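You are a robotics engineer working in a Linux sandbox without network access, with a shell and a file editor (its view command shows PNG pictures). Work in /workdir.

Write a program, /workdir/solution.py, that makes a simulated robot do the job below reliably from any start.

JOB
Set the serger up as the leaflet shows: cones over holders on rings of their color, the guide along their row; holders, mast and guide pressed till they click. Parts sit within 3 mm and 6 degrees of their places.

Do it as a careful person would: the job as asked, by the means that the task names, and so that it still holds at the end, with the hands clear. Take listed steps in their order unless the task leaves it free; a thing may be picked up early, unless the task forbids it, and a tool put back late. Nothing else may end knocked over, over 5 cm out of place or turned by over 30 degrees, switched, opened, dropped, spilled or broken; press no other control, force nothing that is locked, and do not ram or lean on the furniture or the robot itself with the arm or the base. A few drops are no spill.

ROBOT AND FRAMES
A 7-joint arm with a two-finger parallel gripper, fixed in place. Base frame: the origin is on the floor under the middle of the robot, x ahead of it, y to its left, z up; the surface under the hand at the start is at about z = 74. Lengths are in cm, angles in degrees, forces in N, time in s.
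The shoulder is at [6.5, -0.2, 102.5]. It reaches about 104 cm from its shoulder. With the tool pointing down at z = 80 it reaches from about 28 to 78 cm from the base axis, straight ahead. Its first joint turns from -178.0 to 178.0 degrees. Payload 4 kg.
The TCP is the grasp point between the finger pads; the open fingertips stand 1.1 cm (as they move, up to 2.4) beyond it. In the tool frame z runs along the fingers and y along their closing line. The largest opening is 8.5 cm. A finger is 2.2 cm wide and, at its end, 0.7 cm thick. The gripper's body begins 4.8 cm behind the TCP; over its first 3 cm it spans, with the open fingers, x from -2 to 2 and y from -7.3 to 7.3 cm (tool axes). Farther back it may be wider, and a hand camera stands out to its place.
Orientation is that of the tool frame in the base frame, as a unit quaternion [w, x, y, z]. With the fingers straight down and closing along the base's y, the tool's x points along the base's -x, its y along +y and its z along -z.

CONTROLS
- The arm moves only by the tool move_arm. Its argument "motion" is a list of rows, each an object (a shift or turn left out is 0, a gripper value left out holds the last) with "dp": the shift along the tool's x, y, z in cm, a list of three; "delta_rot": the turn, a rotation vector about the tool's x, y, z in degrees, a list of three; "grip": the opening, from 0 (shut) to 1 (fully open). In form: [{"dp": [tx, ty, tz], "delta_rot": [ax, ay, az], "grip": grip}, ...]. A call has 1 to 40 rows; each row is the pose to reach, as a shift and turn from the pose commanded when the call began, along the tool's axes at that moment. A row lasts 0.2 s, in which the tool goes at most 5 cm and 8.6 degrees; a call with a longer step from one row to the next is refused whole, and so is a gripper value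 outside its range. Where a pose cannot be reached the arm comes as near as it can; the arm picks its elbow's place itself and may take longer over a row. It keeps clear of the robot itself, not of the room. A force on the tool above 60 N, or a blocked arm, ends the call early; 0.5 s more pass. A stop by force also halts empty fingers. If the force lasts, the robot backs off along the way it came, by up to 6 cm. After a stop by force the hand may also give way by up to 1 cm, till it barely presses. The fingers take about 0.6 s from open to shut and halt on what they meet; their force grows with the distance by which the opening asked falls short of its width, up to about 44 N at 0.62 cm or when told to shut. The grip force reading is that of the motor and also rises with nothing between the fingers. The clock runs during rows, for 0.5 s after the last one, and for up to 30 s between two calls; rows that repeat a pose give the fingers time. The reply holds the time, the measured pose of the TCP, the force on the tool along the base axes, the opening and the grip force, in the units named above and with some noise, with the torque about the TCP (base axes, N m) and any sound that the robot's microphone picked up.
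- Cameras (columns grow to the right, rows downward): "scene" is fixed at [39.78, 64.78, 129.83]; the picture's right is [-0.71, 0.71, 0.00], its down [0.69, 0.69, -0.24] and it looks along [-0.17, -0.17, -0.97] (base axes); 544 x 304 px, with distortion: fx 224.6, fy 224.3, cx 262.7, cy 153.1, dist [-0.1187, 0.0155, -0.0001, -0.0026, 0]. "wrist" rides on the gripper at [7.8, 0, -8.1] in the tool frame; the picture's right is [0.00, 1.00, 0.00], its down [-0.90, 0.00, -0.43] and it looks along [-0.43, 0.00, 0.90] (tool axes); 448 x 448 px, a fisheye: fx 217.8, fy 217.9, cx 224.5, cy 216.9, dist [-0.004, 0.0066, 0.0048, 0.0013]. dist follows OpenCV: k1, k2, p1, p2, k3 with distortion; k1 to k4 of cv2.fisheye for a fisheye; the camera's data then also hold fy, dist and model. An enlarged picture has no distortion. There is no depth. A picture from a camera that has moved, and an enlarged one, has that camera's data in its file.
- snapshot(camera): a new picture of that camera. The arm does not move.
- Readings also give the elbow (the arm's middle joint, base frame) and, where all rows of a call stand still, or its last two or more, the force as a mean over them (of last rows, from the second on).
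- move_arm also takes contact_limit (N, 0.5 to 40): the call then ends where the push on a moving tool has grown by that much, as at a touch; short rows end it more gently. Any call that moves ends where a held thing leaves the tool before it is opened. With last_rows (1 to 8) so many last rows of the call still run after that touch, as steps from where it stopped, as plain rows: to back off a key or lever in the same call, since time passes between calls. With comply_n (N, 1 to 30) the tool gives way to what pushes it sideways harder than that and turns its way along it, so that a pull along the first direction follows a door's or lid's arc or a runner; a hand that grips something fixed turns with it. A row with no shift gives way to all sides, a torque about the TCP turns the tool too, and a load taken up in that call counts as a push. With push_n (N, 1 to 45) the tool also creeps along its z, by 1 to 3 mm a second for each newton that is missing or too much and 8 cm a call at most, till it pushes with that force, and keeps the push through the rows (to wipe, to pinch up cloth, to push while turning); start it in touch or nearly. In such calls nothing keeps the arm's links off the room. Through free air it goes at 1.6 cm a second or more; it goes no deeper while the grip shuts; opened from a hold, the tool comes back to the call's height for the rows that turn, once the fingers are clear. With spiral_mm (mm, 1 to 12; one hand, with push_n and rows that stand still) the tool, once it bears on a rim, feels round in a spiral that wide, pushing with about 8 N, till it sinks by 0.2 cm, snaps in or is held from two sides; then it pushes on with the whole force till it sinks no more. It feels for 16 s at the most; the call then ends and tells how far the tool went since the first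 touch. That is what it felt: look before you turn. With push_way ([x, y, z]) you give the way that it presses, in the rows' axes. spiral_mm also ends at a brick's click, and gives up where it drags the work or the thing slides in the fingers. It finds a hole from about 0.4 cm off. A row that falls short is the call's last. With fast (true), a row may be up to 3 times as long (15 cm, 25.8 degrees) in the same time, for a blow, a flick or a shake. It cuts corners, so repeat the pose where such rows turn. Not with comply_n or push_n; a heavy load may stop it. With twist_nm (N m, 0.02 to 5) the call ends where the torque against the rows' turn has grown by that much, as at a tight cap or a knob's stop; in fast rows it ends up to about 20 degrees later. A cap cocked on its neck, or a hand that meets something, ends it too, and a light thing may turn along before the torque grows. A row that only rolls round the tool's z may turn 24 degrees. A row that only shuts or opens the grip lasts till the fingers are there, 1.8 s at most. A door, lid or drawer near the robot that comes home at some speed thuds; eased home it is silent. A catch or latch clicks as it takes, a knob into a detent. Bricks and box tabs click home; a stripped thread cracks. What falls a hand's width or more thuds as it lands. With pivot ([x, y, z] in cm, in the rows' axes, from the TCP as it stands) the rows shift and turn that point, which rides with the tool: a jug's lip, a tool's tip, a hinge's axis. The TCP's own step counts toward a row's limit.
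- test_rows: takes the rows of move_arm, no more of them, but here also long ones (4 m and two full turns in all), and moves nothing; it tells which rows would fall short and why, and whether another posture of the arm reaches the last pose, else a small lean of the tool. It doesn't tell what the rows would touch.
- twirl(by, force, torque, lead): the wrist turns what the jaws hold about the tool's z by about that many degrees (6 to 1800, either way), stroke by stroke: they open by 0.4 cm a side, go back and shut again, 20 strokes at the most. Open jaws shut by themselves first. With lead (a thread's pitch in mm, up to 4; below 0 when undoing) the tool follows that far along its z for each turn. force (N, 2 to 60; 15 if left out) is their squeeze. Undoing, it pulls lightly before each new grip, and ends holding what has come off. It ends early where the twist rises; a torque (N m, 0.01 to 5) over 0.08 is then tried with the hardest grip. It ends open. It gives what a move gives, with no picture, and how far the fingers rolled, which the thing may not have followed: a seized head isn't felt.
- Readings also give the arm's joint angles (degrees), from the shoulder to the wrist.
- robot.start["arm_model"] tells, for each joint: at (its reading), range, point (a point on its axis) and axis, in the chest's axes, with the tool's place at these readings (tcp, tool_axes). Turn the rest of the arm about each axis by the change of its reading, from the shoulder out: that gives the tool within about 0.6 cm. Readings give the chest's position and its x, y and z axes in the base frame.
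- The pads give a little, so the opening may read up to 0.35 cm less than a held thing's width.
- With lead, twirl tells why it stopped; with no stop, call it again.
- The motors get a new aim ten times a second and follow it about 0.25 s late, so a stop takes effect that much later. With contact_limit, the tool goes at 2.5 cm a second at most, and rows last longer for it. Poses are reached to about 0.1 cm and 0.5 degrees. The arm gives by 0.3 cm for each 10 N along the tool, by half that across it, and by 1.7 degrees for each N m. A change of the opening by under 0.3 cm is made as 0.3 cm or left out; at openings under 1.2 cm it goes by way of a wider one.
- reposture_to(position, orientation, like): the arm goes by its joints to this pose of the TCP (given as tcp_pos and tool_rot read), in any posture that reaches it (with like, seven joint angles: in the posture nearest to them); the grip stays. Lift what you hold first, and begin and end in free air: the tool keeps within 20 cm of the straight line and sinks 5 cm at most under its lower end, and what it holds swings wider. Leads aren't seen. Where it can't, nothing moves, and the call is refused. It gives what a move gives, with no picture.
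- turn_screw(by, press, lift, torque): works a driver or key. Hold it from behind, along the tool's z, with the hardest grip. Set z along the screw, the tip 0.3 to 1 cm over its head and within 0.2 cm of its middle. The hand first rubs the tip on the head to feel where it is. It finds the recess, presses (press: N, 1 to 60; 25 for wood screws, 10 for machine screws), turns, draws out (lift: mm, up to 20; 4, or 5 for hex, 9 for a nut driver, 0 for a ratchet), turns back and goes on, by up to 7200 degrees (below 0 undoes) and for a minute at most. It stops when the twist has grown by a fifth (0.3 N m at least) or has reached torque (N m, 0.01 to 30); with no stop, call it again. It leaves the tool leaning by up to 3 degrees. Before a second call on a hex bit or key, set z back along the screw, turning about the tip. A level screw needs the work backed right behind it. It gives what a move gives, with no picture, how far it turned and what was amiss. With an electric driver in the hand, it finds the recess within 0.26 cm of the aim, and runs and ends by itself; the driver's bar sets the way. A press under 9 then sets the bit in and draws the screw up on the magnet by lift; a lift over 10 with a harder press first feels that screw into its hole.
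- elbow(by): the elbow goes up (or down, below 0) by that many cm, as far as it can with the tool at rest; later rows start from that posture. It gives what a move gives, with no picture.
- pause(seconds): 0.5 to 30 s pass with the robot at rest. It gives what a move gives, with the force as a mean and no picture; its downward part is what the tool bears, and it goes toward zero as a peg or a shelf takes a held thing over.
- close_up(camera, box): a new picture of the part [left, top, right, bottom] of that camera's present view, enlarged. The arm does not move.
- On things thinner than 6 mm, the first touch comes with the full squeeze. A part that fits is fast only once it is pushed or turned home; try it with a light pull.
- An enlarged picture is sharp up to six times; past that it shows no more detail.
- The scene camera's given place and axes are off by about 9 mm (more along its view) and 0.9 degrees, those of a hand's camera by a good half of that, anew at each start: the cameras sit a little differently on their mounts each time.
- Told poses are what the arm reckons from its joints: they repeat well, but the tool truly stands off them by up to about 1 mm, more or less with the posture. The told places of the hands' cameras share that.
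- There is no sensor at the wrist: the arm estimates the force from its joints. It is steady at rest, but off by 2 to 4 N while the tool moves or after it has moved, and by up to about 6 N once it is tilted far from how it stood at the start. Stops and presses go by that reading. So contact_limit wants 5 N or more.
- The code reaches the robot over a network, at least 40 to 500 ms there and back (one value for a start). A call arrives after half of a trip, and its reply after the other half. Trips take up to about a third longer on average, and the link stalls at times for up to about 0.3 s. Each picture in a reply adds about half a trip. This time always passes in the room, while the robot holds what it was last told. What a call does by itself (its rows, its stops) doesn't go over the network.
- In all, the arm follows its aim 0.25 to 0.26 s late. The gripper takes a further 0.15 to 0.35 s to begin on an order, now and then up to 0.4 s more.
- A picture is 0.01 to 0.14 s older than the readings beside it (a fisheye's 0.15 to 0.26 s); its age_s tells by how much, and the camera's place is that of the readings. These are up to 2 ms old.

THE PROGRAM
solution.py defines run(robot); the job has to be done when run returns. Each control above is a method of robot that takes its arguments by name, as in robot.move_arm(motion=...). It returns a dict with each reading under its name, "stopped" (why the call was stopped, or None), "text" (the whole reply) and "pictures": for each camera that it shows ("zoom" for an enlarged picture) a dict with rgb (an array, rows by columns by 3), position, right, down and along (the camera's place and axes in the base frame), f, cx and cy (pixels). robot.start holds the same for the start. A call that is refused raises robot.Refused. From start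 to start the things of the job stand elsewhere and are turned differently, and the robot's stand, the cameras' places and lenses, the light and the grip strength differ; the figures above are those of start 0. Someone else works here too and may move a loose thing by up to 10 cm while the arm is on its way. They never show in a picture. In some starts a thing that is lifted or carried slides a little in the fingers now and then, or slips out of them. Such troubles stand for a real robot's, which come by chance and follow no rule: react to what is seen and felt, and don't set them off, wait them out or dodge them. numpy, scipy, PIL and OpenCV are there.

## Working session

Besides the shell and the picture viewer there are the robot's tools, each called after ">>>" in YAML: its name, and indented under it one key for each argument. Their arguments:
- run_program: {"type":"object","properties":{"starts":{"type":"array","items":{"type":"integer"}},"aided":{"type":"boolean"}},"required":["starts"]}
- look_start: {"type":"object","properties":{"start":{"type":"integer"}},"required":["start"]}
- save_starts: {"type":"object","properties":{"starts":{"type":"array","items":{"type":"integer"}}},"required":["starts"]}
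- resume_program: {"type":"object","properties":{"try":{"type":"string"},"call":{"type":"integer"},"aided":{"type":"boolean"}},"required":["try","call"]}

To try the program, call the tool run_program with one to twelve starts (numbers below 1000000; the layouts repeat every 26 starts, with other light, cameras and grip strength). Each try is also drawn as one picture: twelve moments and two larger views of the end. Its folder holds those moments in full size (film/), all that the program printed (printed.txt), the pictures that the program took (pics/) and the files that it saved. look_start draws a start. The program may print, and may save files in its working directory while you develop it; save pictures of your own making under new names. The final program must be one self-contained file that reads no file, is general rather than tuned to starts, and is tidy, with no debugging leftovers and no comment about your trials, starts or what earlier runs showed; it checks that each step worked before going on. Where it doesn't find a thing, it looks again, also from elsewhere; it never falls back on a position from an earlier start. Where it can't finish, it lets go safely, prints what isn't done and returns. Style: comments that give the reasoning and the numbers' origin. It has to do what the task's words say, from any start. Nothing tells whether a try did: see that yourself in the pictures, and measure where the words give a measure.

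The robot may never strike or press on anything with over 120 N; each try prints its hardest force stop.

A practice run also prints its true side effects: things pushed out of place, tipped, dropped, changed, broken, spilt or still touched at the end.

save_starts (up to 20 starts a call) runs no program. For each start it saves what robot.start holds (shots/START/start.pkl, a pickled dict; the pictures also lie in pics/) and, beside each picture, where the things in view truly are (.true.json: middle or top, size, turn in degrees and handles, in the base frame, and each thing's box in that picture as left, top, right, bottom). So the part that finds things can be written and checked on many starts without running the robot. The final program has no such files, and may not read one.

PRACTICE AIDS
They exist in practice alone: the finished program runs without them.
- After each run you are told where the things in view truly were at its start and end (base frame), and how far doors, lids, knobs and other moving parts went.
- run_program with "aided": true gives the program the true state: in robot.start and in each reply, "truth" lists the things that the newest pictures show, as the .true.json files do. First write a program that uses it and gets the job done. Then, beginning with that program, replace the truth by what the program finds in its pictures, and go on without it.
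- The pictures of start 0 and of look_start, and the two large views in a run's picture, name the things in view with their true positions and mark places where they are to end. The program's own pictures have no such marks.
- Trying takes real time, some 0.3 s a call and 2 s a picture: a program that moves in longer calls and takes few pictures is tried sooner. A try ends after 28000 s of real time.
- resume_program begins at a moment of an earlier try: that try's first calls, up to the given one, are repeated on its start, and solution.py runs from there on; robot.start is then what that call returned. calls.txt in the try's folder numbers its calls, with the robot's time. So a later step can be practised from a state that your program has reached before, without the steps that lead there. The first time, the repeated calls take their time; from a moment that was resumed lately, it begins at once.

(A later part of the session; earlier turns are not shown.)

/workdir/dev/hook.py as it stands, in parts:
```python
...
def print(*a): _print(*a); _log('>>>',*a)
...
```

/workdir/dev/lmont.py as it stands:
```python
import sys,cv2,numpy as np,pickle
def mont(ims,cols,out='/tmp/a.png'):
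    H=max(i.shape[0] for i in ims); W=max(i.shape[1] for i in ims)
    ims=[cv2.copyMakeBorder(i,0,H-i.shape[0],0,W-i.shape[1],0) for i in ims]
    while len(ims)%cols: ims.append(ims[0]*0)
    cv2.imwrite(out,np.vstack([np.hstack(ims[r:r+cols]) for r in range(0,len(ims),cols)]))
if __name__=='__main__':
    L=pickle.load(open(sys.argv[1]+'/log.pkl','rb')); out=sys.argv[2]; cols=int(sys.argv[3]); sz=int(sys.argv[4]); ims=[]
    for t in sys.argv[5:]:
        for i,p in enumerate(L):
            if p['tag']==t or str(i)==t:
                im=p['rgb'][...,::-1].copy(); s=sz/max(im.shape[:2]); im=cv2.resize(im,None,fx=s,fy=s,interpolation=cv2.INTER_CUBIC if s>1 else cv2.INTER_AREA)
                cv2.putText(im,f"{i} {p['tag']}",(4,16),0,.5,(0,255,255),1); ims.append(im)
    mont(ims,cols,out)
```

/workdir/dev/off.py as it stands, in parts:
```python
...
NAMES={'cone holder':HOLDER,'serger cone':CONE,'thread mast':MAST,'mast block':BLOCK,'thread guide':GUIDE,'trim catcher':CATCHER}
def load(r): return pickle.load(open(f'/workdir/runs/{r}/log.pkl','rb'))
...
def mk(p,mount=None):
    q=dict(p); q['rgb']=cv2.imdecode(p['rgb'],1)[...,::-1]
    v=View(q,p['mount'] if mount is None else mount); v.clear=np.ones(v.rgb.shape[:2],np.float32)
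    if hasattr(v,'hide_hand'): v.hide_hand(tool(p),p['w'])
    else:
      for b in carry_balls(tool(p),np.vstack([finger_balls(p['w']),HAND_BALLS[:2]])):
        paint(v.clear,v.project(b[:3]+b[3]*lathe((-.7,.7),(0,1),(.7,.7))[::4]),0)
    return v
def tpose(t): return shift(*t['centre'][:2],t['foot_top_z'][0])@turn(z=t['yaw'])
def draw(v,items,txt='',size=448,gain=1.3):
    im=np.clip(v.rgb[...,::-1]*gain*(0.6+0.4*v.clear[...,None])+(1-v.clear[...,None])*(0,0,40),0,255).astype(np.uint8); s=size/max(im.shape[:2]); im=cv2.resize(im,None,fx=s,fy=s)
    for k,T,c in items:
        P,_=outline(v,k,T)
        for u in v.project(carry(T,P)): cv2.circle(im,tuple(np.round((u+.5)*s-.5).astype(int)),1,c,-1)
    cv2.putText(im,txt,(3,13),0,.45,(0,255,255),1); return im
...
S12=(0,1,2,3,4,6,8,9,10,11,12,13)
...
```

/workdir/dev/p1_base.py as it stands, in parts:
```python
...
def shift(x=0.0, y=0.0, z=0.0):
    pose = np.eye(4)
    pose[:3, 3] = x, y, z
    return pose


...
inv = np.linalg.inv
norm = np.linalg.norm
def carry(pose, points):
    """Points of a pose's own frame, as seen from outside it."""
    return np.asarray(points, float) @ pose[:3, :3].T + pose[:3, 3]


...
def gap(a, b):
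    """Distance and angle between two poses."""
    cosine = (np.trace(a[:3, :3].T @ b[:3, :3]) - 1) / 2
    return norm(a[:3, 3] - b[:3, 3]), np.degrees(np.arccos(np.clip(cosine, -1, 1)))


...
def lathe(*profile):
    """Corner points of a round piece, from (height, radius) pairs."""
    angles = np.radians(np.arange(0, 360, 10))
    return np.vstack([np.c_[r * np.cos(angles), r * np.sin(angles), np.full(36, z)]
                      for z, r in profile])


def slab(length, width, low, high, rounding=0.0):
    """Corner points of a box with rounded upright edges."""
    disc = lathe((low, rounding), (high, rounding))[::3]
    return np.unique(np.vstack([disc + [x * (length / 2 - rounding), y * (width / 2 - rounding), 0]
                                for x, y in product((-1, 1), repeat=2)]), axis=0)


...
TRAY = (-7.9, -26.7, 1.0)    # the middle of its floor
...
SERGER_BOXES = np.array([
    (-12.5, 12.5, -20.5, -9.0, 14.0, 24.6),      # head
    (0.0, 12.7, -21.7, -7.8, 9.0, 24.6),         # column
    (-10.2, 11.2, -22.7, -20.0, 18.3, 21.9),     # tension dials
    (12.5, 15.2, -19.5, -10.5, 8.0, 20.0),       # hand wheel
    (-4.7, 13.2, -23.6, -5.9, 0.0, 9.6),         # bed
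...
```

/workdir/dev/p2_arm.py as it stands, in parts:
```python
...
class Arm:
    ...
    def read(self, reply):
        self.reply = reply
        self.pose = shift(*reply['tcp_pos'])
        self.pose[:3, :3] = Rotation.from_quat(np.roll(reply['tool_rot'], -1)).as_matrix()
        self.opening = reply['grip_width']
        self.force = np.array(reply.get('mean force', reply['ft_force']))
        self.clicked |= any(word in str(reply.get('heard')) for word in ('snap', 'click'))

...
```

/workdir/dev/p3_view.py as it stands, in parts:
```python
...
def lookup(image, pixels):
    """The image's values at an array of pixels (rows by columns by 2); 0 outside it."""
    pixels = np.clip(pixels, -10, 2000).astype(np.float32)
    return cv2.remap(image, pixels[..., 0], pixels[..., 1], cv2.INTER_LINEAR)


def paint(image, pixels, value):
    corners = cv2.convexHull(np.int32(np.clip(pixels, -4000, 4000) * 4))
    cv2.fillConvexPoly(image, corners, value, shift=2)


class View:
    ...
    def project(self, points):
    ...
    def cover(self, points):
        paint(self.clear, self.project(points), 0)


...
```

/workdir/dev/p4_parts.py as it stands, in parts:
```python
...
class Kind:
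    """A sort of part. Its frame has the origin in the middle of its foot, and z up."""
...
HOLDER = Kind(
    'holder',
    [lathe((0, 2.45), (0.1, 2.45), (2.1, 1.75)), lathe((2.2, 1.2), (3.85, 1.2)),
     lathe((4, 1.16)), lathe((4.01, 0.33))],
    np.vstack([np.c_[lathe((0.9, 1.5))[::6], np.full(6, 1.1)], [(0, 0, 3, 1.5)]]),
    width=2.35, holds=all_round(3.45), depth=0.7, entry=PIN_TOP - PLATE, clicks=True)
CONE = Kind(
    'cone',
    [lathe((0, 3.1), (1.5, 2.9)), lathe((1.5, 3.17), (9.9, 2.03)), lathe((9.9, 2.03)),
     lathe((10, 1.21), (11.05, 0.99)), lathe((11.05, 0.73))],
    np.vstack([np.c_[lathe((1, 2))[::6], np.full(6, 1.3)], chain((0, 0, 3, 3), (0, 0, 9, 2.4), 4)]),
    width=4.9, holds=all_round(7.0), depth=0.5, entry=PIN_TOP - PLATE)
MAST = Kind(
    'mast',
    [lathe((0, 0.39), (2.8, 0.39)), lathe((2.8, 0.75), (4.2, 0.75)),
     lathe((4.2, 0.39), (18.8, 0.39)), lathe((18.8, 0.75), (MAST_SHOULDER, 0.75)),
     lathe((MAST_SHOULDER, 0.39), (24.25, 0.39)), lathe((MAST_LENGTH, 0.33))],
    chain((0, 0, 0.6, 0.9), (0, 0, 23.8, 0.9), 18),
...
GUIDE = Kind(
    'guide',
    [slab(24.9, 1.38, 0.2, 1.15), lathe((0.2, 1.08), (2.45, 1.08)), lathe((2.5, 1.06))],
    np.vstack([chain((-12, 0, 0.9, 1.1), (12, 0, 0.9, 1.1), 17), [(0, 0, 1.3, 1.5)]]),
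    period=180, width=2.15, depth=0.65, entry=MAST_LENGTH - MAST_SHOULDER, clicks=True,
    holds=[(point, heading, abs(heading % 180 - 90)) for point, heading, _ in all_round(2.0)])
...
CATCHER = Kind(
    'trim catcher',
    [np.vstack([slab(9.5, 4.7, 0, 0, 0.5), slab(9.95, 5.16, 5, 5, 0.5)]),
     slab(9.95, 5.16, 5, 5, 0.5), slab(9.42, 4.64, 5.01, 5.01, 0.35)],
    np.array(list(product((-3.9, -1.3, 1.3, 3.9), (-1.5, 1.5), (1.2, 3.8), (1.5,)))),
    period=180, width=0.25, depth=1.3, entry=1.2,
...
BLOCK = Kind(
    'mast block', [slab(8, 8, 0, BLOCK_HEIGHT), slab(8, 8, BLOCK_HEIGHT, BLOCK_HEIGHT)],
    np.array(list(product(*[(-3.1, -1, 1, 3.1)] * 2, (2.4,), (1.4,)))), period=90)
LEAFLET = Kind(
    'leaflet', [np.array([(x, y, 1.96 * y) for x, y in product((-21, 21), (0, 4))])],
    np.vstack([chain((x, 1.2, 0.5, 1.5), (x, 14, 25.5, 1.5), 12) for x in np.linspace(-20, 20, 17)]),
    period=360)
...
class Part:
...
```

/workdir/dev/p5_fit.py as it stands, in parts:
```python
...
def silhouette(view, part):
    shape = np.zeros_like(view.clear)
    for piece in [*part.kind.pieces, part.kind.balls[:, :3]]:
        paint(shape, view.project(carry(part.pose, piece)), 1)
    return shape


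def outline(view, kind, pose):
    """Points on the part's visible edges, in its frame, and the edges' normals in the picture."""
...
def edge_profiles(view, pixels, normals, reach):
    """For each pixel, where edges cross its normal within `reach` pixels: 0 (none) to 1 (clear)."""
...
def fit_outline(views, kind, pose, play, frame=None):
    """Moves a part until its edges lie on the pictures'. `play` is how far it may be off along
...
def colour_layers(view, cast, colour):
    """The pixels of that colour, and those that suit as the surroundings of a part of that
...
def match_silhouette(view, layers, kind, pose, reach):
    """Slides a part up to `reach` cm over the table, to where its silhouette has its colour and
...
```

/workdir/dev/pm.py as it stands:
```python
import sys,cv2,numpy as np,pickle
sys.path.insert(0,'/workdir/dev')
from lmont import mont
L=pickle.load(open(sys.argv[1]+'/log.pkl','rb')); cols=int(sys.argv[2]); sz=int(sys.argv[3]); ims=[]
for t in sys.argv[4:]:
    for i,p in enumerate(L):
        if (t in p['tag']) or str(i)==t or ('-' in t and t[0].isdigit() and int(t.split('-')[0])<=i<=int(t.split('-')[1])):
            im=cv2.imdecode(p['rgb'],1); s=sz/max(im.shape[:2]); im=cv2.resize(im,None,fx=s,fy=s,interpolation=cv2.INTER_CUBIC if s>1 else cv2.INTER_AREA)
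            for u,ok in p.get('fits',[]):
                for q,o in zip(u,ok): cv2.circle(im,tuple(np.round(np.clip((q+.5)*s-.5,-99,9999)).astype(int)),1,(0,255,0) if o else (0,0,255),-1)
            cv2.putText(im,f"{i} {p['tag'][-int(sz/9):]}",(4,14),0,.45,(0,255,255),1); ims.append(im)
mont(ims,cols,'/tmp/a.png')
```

View /tmp/a.png

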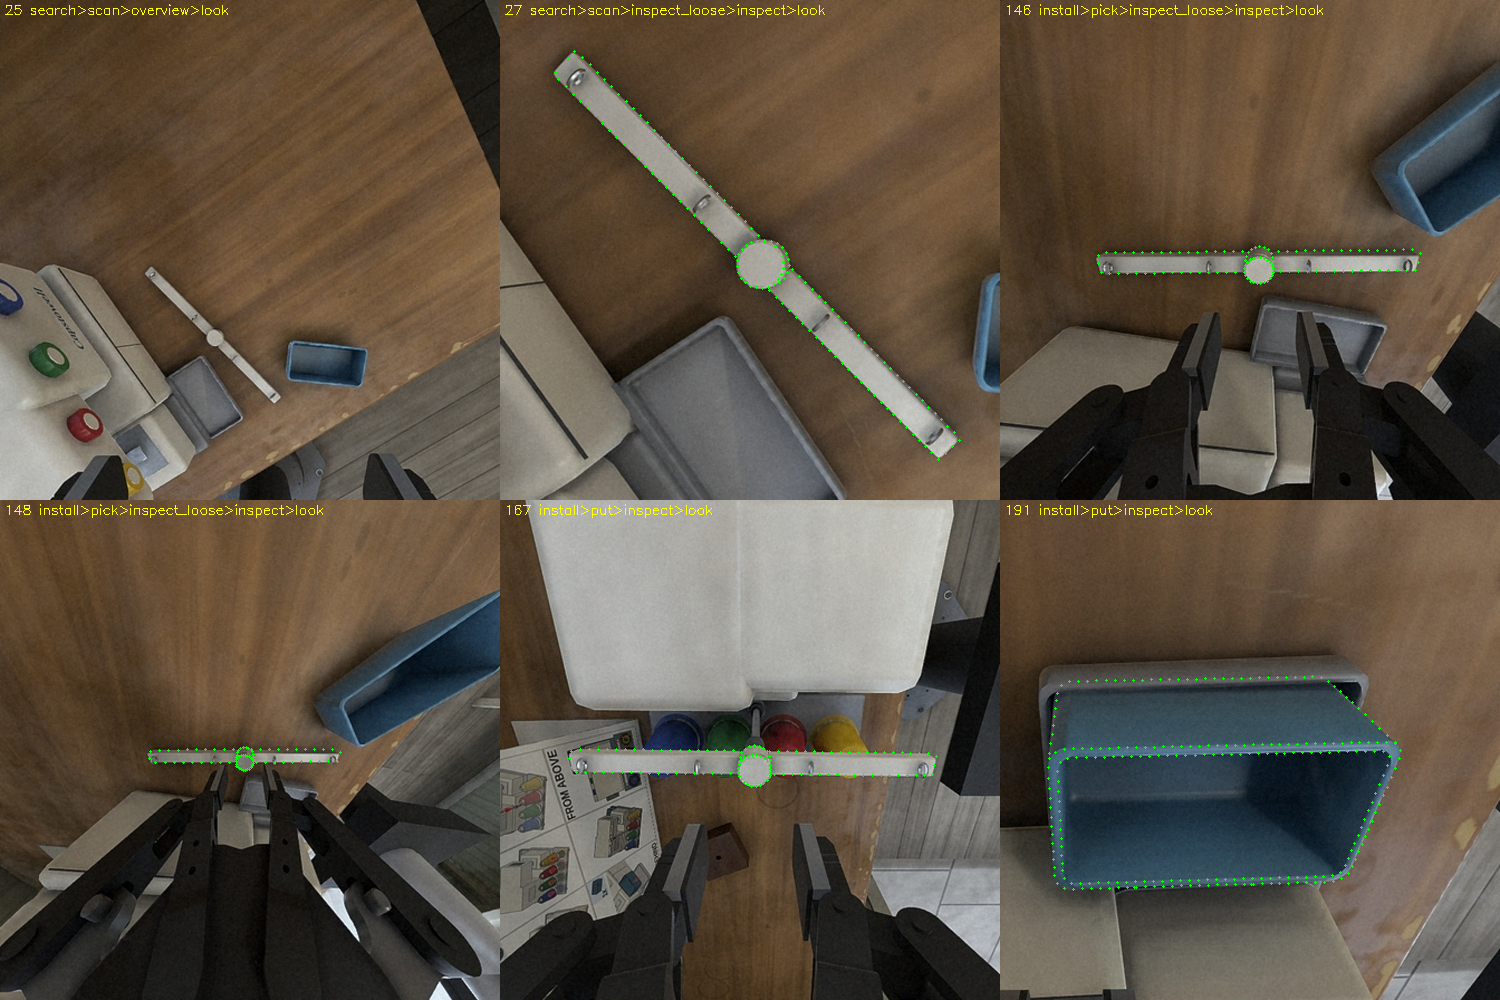

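```bash
cd /workdir && cat dev/calib.py; python dev/pm.py runs/015_start7 2 750 138 150 152 174
```

```text
exec(open('/workdir/dev/off.py').read())
M={
'cone holder':(dict(r0=2.45,z1=.2,z2=2.3,r2=1.8,z3=2.6,r3=1.2,z4=3.9,r5=1.16,r6=.35),lambda r0,z1,z2,r2,z3,r3,z4,r5,r6:[lathe((0,r0),(z1,r0),(z2,r2)),lathe((z3,r3),(z4,r3)),lathe((4,r5)),lathe((4.01,r6))]),
'serger cone':(dict(r0=3.1,z1=1.3,r1=3.13,z2=9.9,r2=2.1,z5=11.2,z4=10,r4=1.25,r5=.95,r6=.75),lambda r0,z1,r1,z2,r2,z5,z4,r4,r5,r6:[lathe((0,r0),(z1,r0-.2)),lathe((z1,r1),(z2,r2)),lathe((z2,r2)),lathe((z4,r4),(z5,r5)),lathe((z5,r6))]),
'thread mast':(dict(r0=.4,z1=2.7,z2=4,r1=.75,z3=18.7,z4=22.6,r3=.77,z5=24.3,r6=.3),lambda r0,z1,z2,r1,z3,z4,r3,z5,r6:[lathe((z1,r1),(z2,r1)),lathe((z2,r0),(z3,r0)),lathe((z3,r3),(z4,r3)),lathe((z4,r0),(z5,r0)),lathe((24.4,r6))]),
'mast block':(dict(a=8,z=3.4,r=.05),lambda a,z,r:[slab(a,a,0,z,abs(r)),slab(a,a,z,z,abs(r))]),
'thread guide':(dict(l=25,w=1.4,z0=0.1,z1=1.05,r=1.1,r2=1.05,zh=.5),lambda l,w,z0,z1,r,r2,zh:[slab(l,w,z0,z1),lathe((zh,r),(2.45,r)),lathe((2.5,r2))]),
'trim catcher':(dict(l=10,w=5.2,r=.5,z=5,l0=9.3,w0=4.5,li=9.5,wi=4.7,ri=.3),lambda l,w,r,z,l0,w0,li,wi,ri:[np.vstack([slab(l0,w0,0,0,r),slab(l,w,z,z,r)]),slab(l,w,z,z,r),slab(li,wi,5.01,5.01,ri)])}
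def data(n):
    D=[]
    for r in [f'012_start{s}' for s in S12]+['011_start5','011_start7']:
        for p in load(r):
            if not ('zoom' in p['tag'] or 'show' in p['tag']): continue
            ts=[t for t in p['truth'] if t['name']==(n if n!='mast block' else 'thread mast') and t['foot_top_z'][0]<74.9 and t['tilt']<1]
            if not ts: continue
            v=mk(p)
            for t in ts:
                if norm(v.project(np.array(t['centre']))-224)<(60 if 'mast' not in n else 150):
                    T=tpose(t)
                    if n=='mast block': T[2,3]=74
                    D.append([v,T,T])
    return D[::-1][::max(1,len(D)//24)]
def score(k,D):
    s=[]
    for v,T,_ in D:
        P,N=outline(v,k,T)
        if len(P)<5: continue
        pr=edge_profiles(v,v.project(carry(T,P)),N,6); s.append((pr*np.exp(-.5*(np.arange(-6,7)/2)**2)).max(1).mean())
    return np.mean(s)
for n in sys.argv[1:]:
    th,f=M[n]; k=NAMES[n]; D=data(n); k.pieces=f(**th)
    for step in (.08,.04,.02):
        for d in D: d[1],_=fit_outline(d[0],k,d[2],(.3,.3,0,0,0,2*bool(k.period)))
        for key in th:
            b=[]
            for dv in np.arange(-2,3)*step*(2 if key[0] in'zl' else 1):
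                k.pieces=f(**{**th,key:th[key]+dv}); b.append((score(k,D),dv))
            th[key]=round(th[key]+max(b)[1],2)
        k.pieces=f(**th)
    e=np.array([(d[1]-d[2])[:2,3] for d in D])
    print(n,len(D),{a:float(b) for a,b in th.items()},round(score(k,D),3),e.mean(0),e.std(0))
    mont([draw(d[0],[(k,d[1],(0,255,0))],size=380) for d in D[2:22:4]],5,f'/tmp/c_{n.split()[1]}.png')
```

View /tmp/a.png

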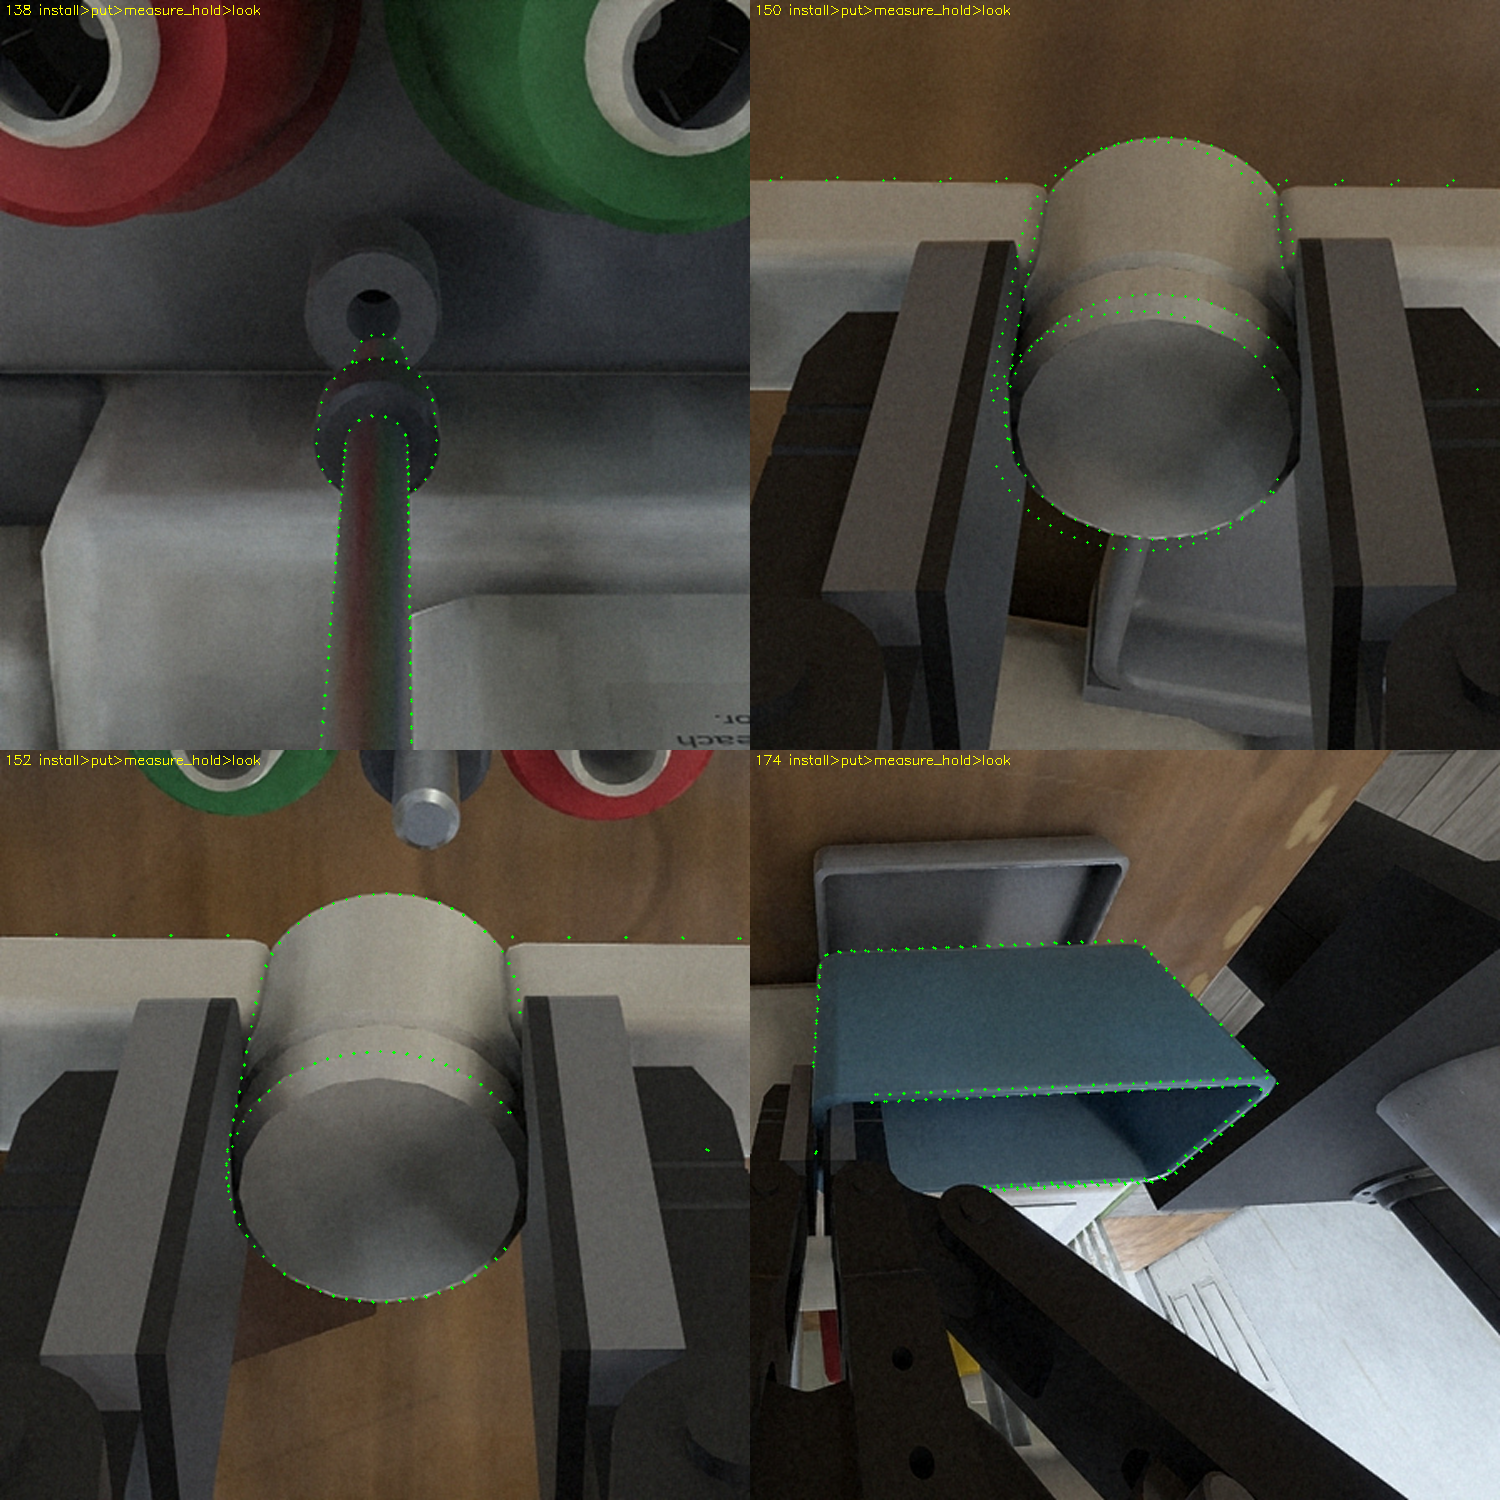

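```bash
cd /workdir/dev && cat > calib.py <<'EOF'
exec(open('/workdir/dev/off.py').read())
M={
'cone holder':(dict(r0=2.45,z1=.1,z2=2.1,r2=1.75,z3=2.2,r3=1.2,z4=3.85,r5=1.16,r6=.33),lambda r0,z1,z2,r2,z3,r3,z4,r5,r6:[lathe((0,r0),(z1,r0),(z2,r2)),lathe((z3,r3),(z4,r3)),lathe((4,r5)),lathe((4.01,r6))]),
'serger cone':(dict(r0=3.1,z1=1.5,r1=3.17,z2=9.9,r2=2.03,z5=11.1,r4=1.21,r5=.99,r6=.73),lambda r0,z1,r1,z2,r2,z5,r4,r5,r6:[lathe((0,r0),(z1,r0-.2)),lathe((z1,r1),(z2,r2)),lathe((z2,r2)),lathe((z2+.02,r4),(z5,r5)),lathe((z5,r6))]),
'thread guide':(dict(l=24.9,w=1.38,z0=0.1,z1=1.05,r=1.1,r2=.97,zh=0,zc=2.0),lambda l,w,z0,z1,r,r2,zh,zc:[slab(l,w,z0,z1),lathe((zh,r),(zc,r)),lathe((2.4,r2))]),
'socket':(dict(r=1.0,rh=.43),lambda r,rh:[lathe((2.6,r)),lathe((2.61,rh))]),
'tray':(dict(l=11,w=6.2,r=.6,li=10.3,wi=5.5,ri=.4,z=1.2),lambda l,w,r,li,wi,ri,z:[slab(l,w,-1,z,r),slab(li,wi,z+.01,z+.01,ri)])}
def data(n):
    D=[]
    for r in [f'012_start{s}' for s in S12]+['011_start5','011_start7']:
        L=load(r)
        for p in L:
            if n in('socket','tray'):
                S=L[-1]['serger']; T=S@(shift(0,-4.7,3.6) if n=='socket' else shift(*TRAY)); v=mk(p,L[-1]['mount'])
                if p.get('model')!='fisheye' and abs(v.project(T[:3,3])-224).max()<170 and (v.focal[0]>500 or n=='tray'):
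                    for box in SERGER_BOXES[:-2]: v.cover(carry(S, list(product(*box.reshape(3, 2)))))
                    if lookup(v.clear,v.project(carry(T,[[(0,0,2)]])))[0,0]>.5: D.append([v,T,T])
                continue
            if not ('zoom' in p['tag'] or 'show' in p['tag']): continue
            ts=[t for t in p['truth'] if t['name']==n and t['foot_top_z'][0]<74.9 and t['tilt']<1]
            if not ts: continue
            v=mk(p)
            for t in ts:
                if norm(v.project(np.array(t['centre']))-224)<60: T=tpose(t); D.append([v,T,T])
    if n=='tray': D=sorted(D,key=lambda d:-d[0].focal[0])[:14]
    D=D[::-1][::max(1,len(D)//8)]
    L=load('015_start7')
    for i in {'cone holder':(30,32,33,46,48,49,63,64,73,74),'serger cone':(85,87,88,104,105,114,115,124,125),'thread guide':(146,148,150,150,150,150,167),'socket':(138,138,138),'tray':(27,146)}[n]:
        p=L[i]
        if n in('socket','tray'): T=p['serger']@(shift(0,-4.7,3.6) if n=='socket' else shift(*TRAY))
        else: T=tpose(min([t for t in p['truth'] if t['name']==n],key=lambda t:norm(t['centre'][:2]-p['args'][0][4][:2,3])))
        D.append([mk(p),T,T])
    return D
def score(k,D):
    s=[]
    for v,T,_ in D:
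        P,N=outline(v,k,T)
        if len(P)<5: continue
        pr=edge_profiles(v,v.project(carry(T,P)),N,6); s.append((pr*np.exp(-.5*(np.arange(-6,7)/2)**2)).max(1).mean())
    return np.mean(s)
ims=[]
for n in sys.argv[1:]:
    th,f=M[n]; k=NAMES.get(n,Kind(n,[],None,period=180*(n=='tray'))); D=data(n); k.pieces=f(**th)
    for step in (.06,.04,.02,.02,.01):
        for d in D: d[1],_=fit_outline([d[0]],k,d[2],(.4,.4,0,0,0,2*bool(k.period)))
        for key in th:
            b=[]
            for dv in np.arange(-2,3)*step*(2 if key[0] in'zl' else 1):
                k.pieces=f(**{**th,key:th[key]+dv}); b.append((score(k,D),dv))
            th[key]=round(th[key]+max(b)[1],2)
        k.pieces=f(**th)
    e=np.array([(inv(d[2])@d[1])[:2,3] for d in D])
    print(n,len(D),{a:float(b) for a,b in th.items()},round(score(k,D),3),e.mean(0),e.std(0))
    if n in('socket','tray'): print(e.T)
    ims+=[draw(d[0],[(k,d[1],(0,255,0))],size=320) for d in D[:3]+D[-2:]]
mont(ims,5,f'/tmp/a.png')
EOF
time python calib.py "cone holder" "serger cone" "thread guide" socket tray
```

```text
cone holder 19 {'r0': 2.45, 'z1': 0.18, 'z2': 1.68, 'r2': 1.64, 'z3': 2.26, 'r3': 1.2, 'z4': 3.73, 'r5': 1.13, 'r6': 0.33} 0.811 [ 0.04 -0.02] [0.08 0.09]
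serger cone 18 {'r0': 3.06, 'z1': 1.6, 'r1': 3.15, 'z2': 9.88, 'r2': 2.01, 'z5': 11.06, 'r4': 1.2, 'r5': 1.0, 'r6': 0.73} 0.799 [ 0.06 -0.05] [0.1  0.06]
thread guide 20 {'l': 25.02, 'w': 1.37, 'z0': 0.1, 'z1': 0.99, 'r': 1.09, 'r2': 0.99, 'zh': 0.0, 'zc': 2.1} 0.877 [-0.08  0.02] [0.08 0.08]
socket 4 {'r': 1.06, 'rh': 0.44} 0.751 [-0.04  0.01] [0.03 0.  ]
[[ 0.02 -0.06 -0.06 -0.06]
 [ 0.01  0.01  0.01  0.01]]
tray 16 {'l': 10.78, 'w': 6.04, 'r': 0.68, 'li': 10.28, 'wi': 5.56, 'ri': 0.38, 'z': 1.2} 0.761 [0.02 0.07] [0.22 0.11]
[[ 0.38  0.11  0.35  0.3   0.23 -0.14  0.01 -0.04  0.04 -0.16  0.04 -0.05 -0.08  0.14 -0.39 -0.34]
 [ 0.18  0.   -0.04  0.24  0.08  0.19  0.18  0.05  0.06  0.06 -0.23  0.08  0.03  0.02  0.16  0.03]]
real	0m49.626s
user	1m11.779s
sys	0m0.599s
```

View /tmp/a.png

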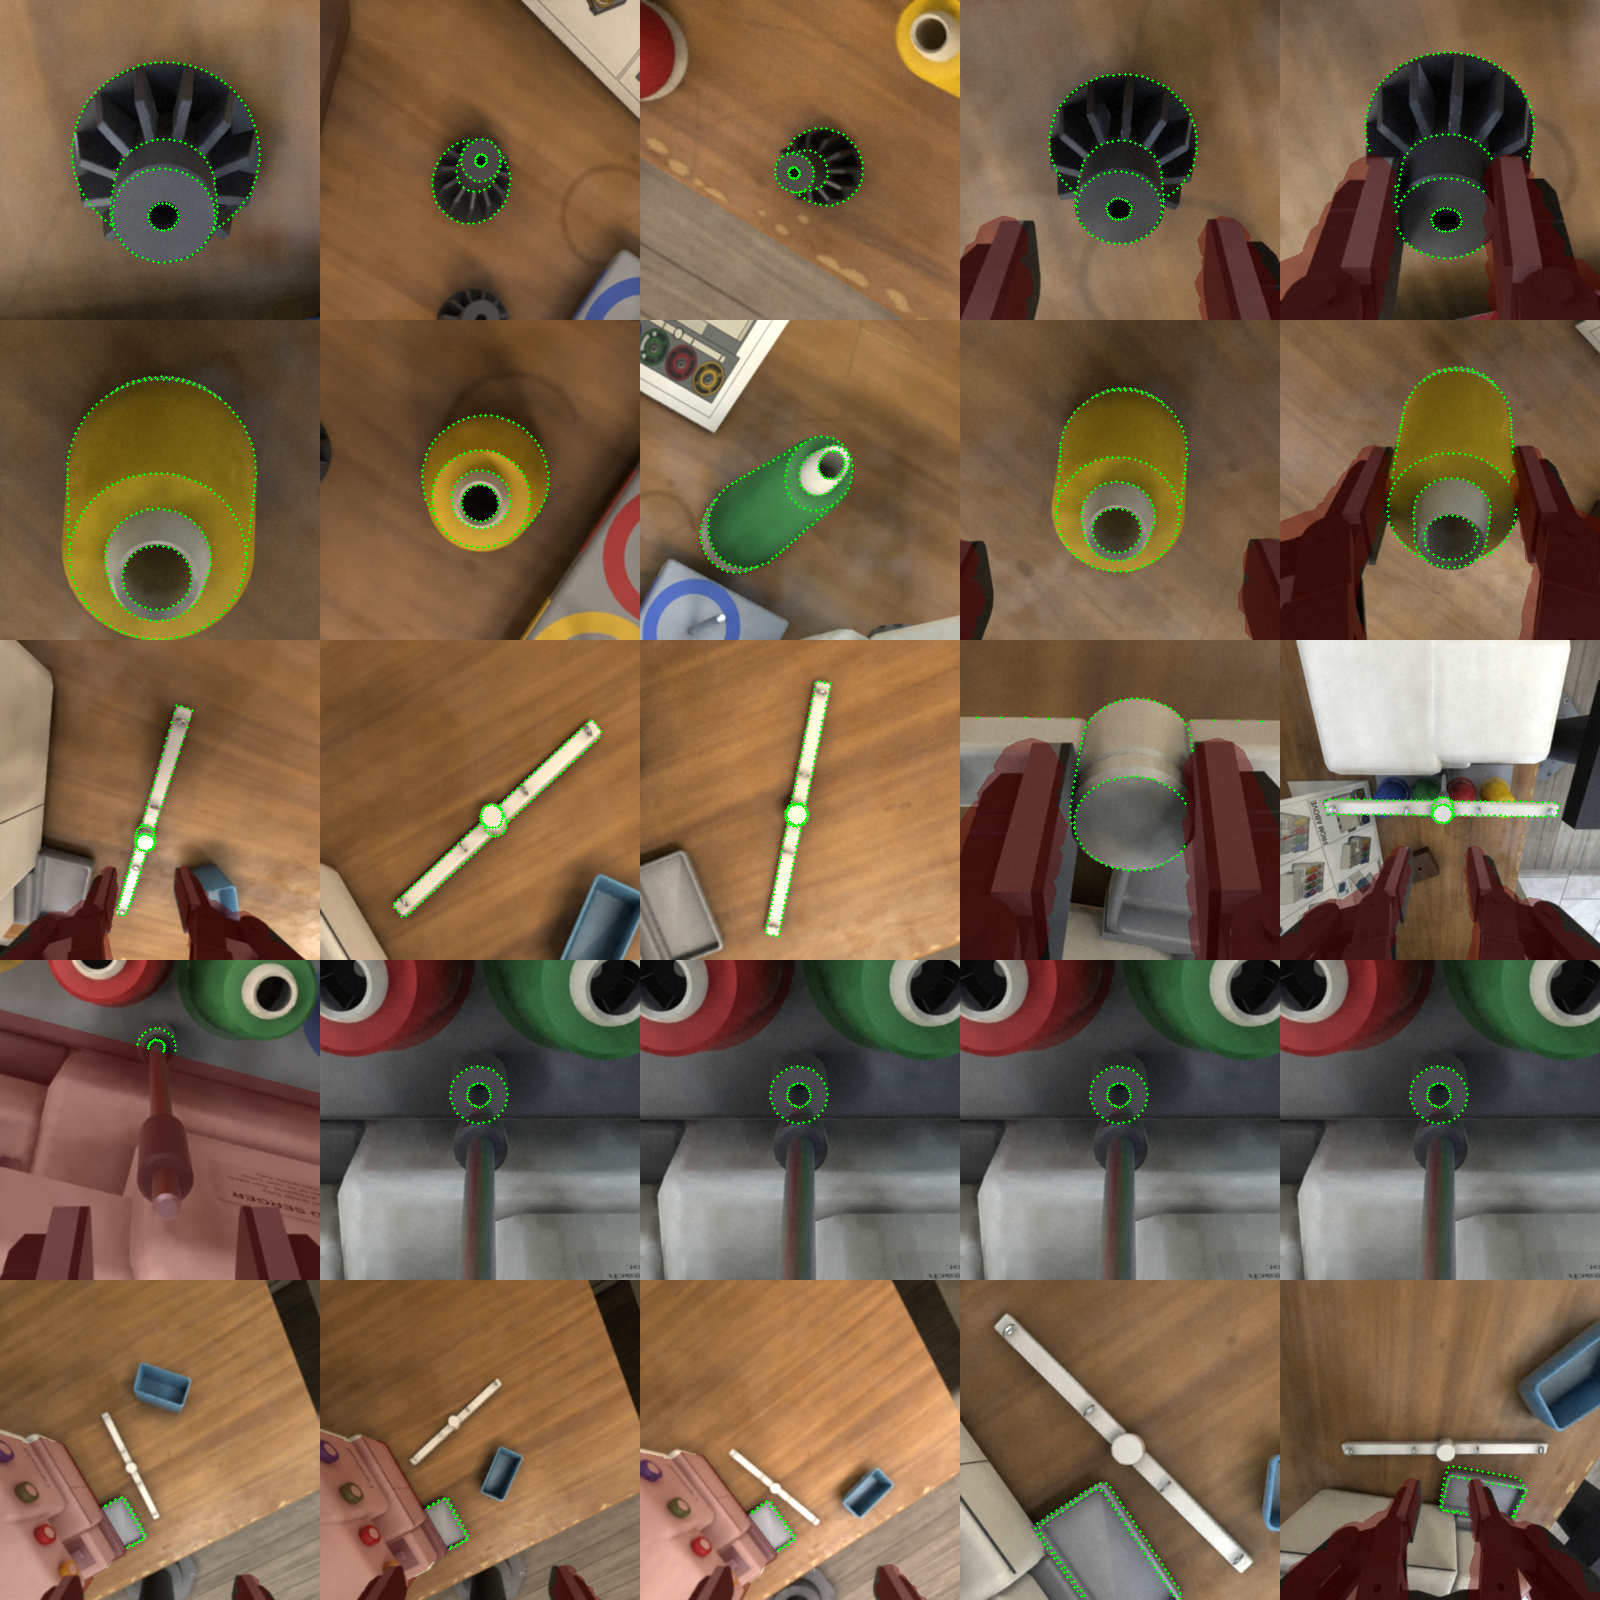

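```bash
cd /workdir/dev && cat > ov.py <<'EOF'
# ov.py RUN : scores of known parts in every overview picture
exec(open('/workdir/dev/off.py').read())
K={k.name:k for k in (HOLDER,CONE,MAST,GUIDE,CATCHER,BLOCK,LEAFLET)}
for r in sys.argv[1:]:
  L=load(r)
  for i,p in enumerate(L):
    if 'overview' not in p['tag']: continue
    view=mk(p)
    for box in SERGER_BOXES: view.cover(carry(p['serger'], list(product(*box.reshape(3, 2)))))
    known=[Part(K[a],b,c,d) for a,b,c,d in p['parts'] if c is not None]
    shapes = [silhouette(view, part) for part in known]
    alone = view.clear * (np.sum(shapes, axis=0) == 1); o=[]
    for part, shape in zip(known, shapes):
        corners = view.project(part.kind.corners(part.pose))
        if (part.seated or part.kind in (MAST, LEAFLET) or corners.min() < 0 or corners.max() > len(shape) or alone[shape > 0].mean() < 0.8): continue
        score, pose = match_silhouette(view, colour_layers(view, p['white'], part.paint), part.kind, part.pose, 3.0)
        o.append(f"{part.paint[:3]} {score:.2f}/{gap(pose,part.pose)[0]:.1f}")
    print(i,' '.join(o))
EOF
python ov.py 015_start7
```

```text
5 
18 bro 0.77/0.2 gre 0.68/0.0 blu 0.45/0.4 bla 0.68/0.0 bla 0.57/0.2 bla 0.87/0.4
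23 bro 0.61/1.3 yel 0.74/0.4 red 0.50/0.1 gre 0.63/0.1 blu 0.67/0.3 bla 0.77/0.3 bla 0.63/0.5
25 
28 bro 0.77/0.1 blu 0.56/0.0 bla 0.83/0.3 bla 0.63/0.0 bla 0.73/0.2 bla 0.71/0.2
29 bla 0.72/0.2 bla 0.47/0.0
31 bla 0.75/0.2 bla 0.27/1.3
44 bro 0.77/0.0 blu 0.66/0.1 bla 0.82/0.1 bla 0.71/0.2 bla 0.64/0.1
45 bro 0.70/0.2 bla 0.88/0.3 bla 0.61/0.2 bla 0.63/0.2
47 bla 0.86/0.2 bla 0.51/0.1 bla 0.55/0.1
59 bro 0.41/0.3 red 0.70/0.3 gre 0.69/0.1 blu 0.68/0.2 bla 0.52/0.1 bla 0.84/0.2
60 blu 0.49/0.2 bla 0.35/0.2 bla 0.80/0.0
62 bla 0.29/0.1 bla 0.77/0.2
69 bro 0.59/0.2 yel 0.61/0.2 red 0.56/0.2 gre 0.69/0.2 blu 0.68/0.2 bla 0.87/0.1
70 bro 0.65/0.3 blu 0.52/0.4 bla 0.87/0.3
72 bro 0.57/0.3 bla 0.80/0.1
79 bro 0.39/0.3 red 0.70/0.2 gre 0.69/0.2 blu 0.62/0.3
84 red 0.41/0.3 gre 0.63/0.1 blu 0.68/0.1
86 red 0.37/0.4 gre 0.60/0.1 blu 0.67/0.1
93 bro 0.52/0.8 yel 0.75/0.3 red 0.54/0.1 gre 0.65/0.3
94 bro 0.55/0.2 yel 0.65/0.1 gre 0.69/0.2
96 bro 0.55/2.1 yel 0.55/0.0 gre 0.67/0.0
98 yel 0.74/0.3 red 0.53/0.1 gre 0.64/0.2
101 bro 0.53/0.1 yel 0.67/0.2 gre 0.70/0.1
103 bro 0.56/0.1 yel 0.52/0.0 gre 0.67/0.0
110 yel 0.72/0.3 red 0.66/0.3
111 red 0.57/0.2
113 red 0.51/0.1
120 bro 0.64/0.5 yel 0.70/0.3
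121 yel 0.74/0.1
123 yel 0.74/0.0
130 bro 0.64/0.1
131 bro 0.72/0.1
133 bro 0.79/0.1
144 tea 0.84/0.0 whi 0.95/0.0
145 tea 0.69/0.0 whi 0.79/0.0
147 whi 0.73/0.2
168 tea 0.87/0.0
169 tea 0.68/0.2
171 tea 0.57/0.2
```

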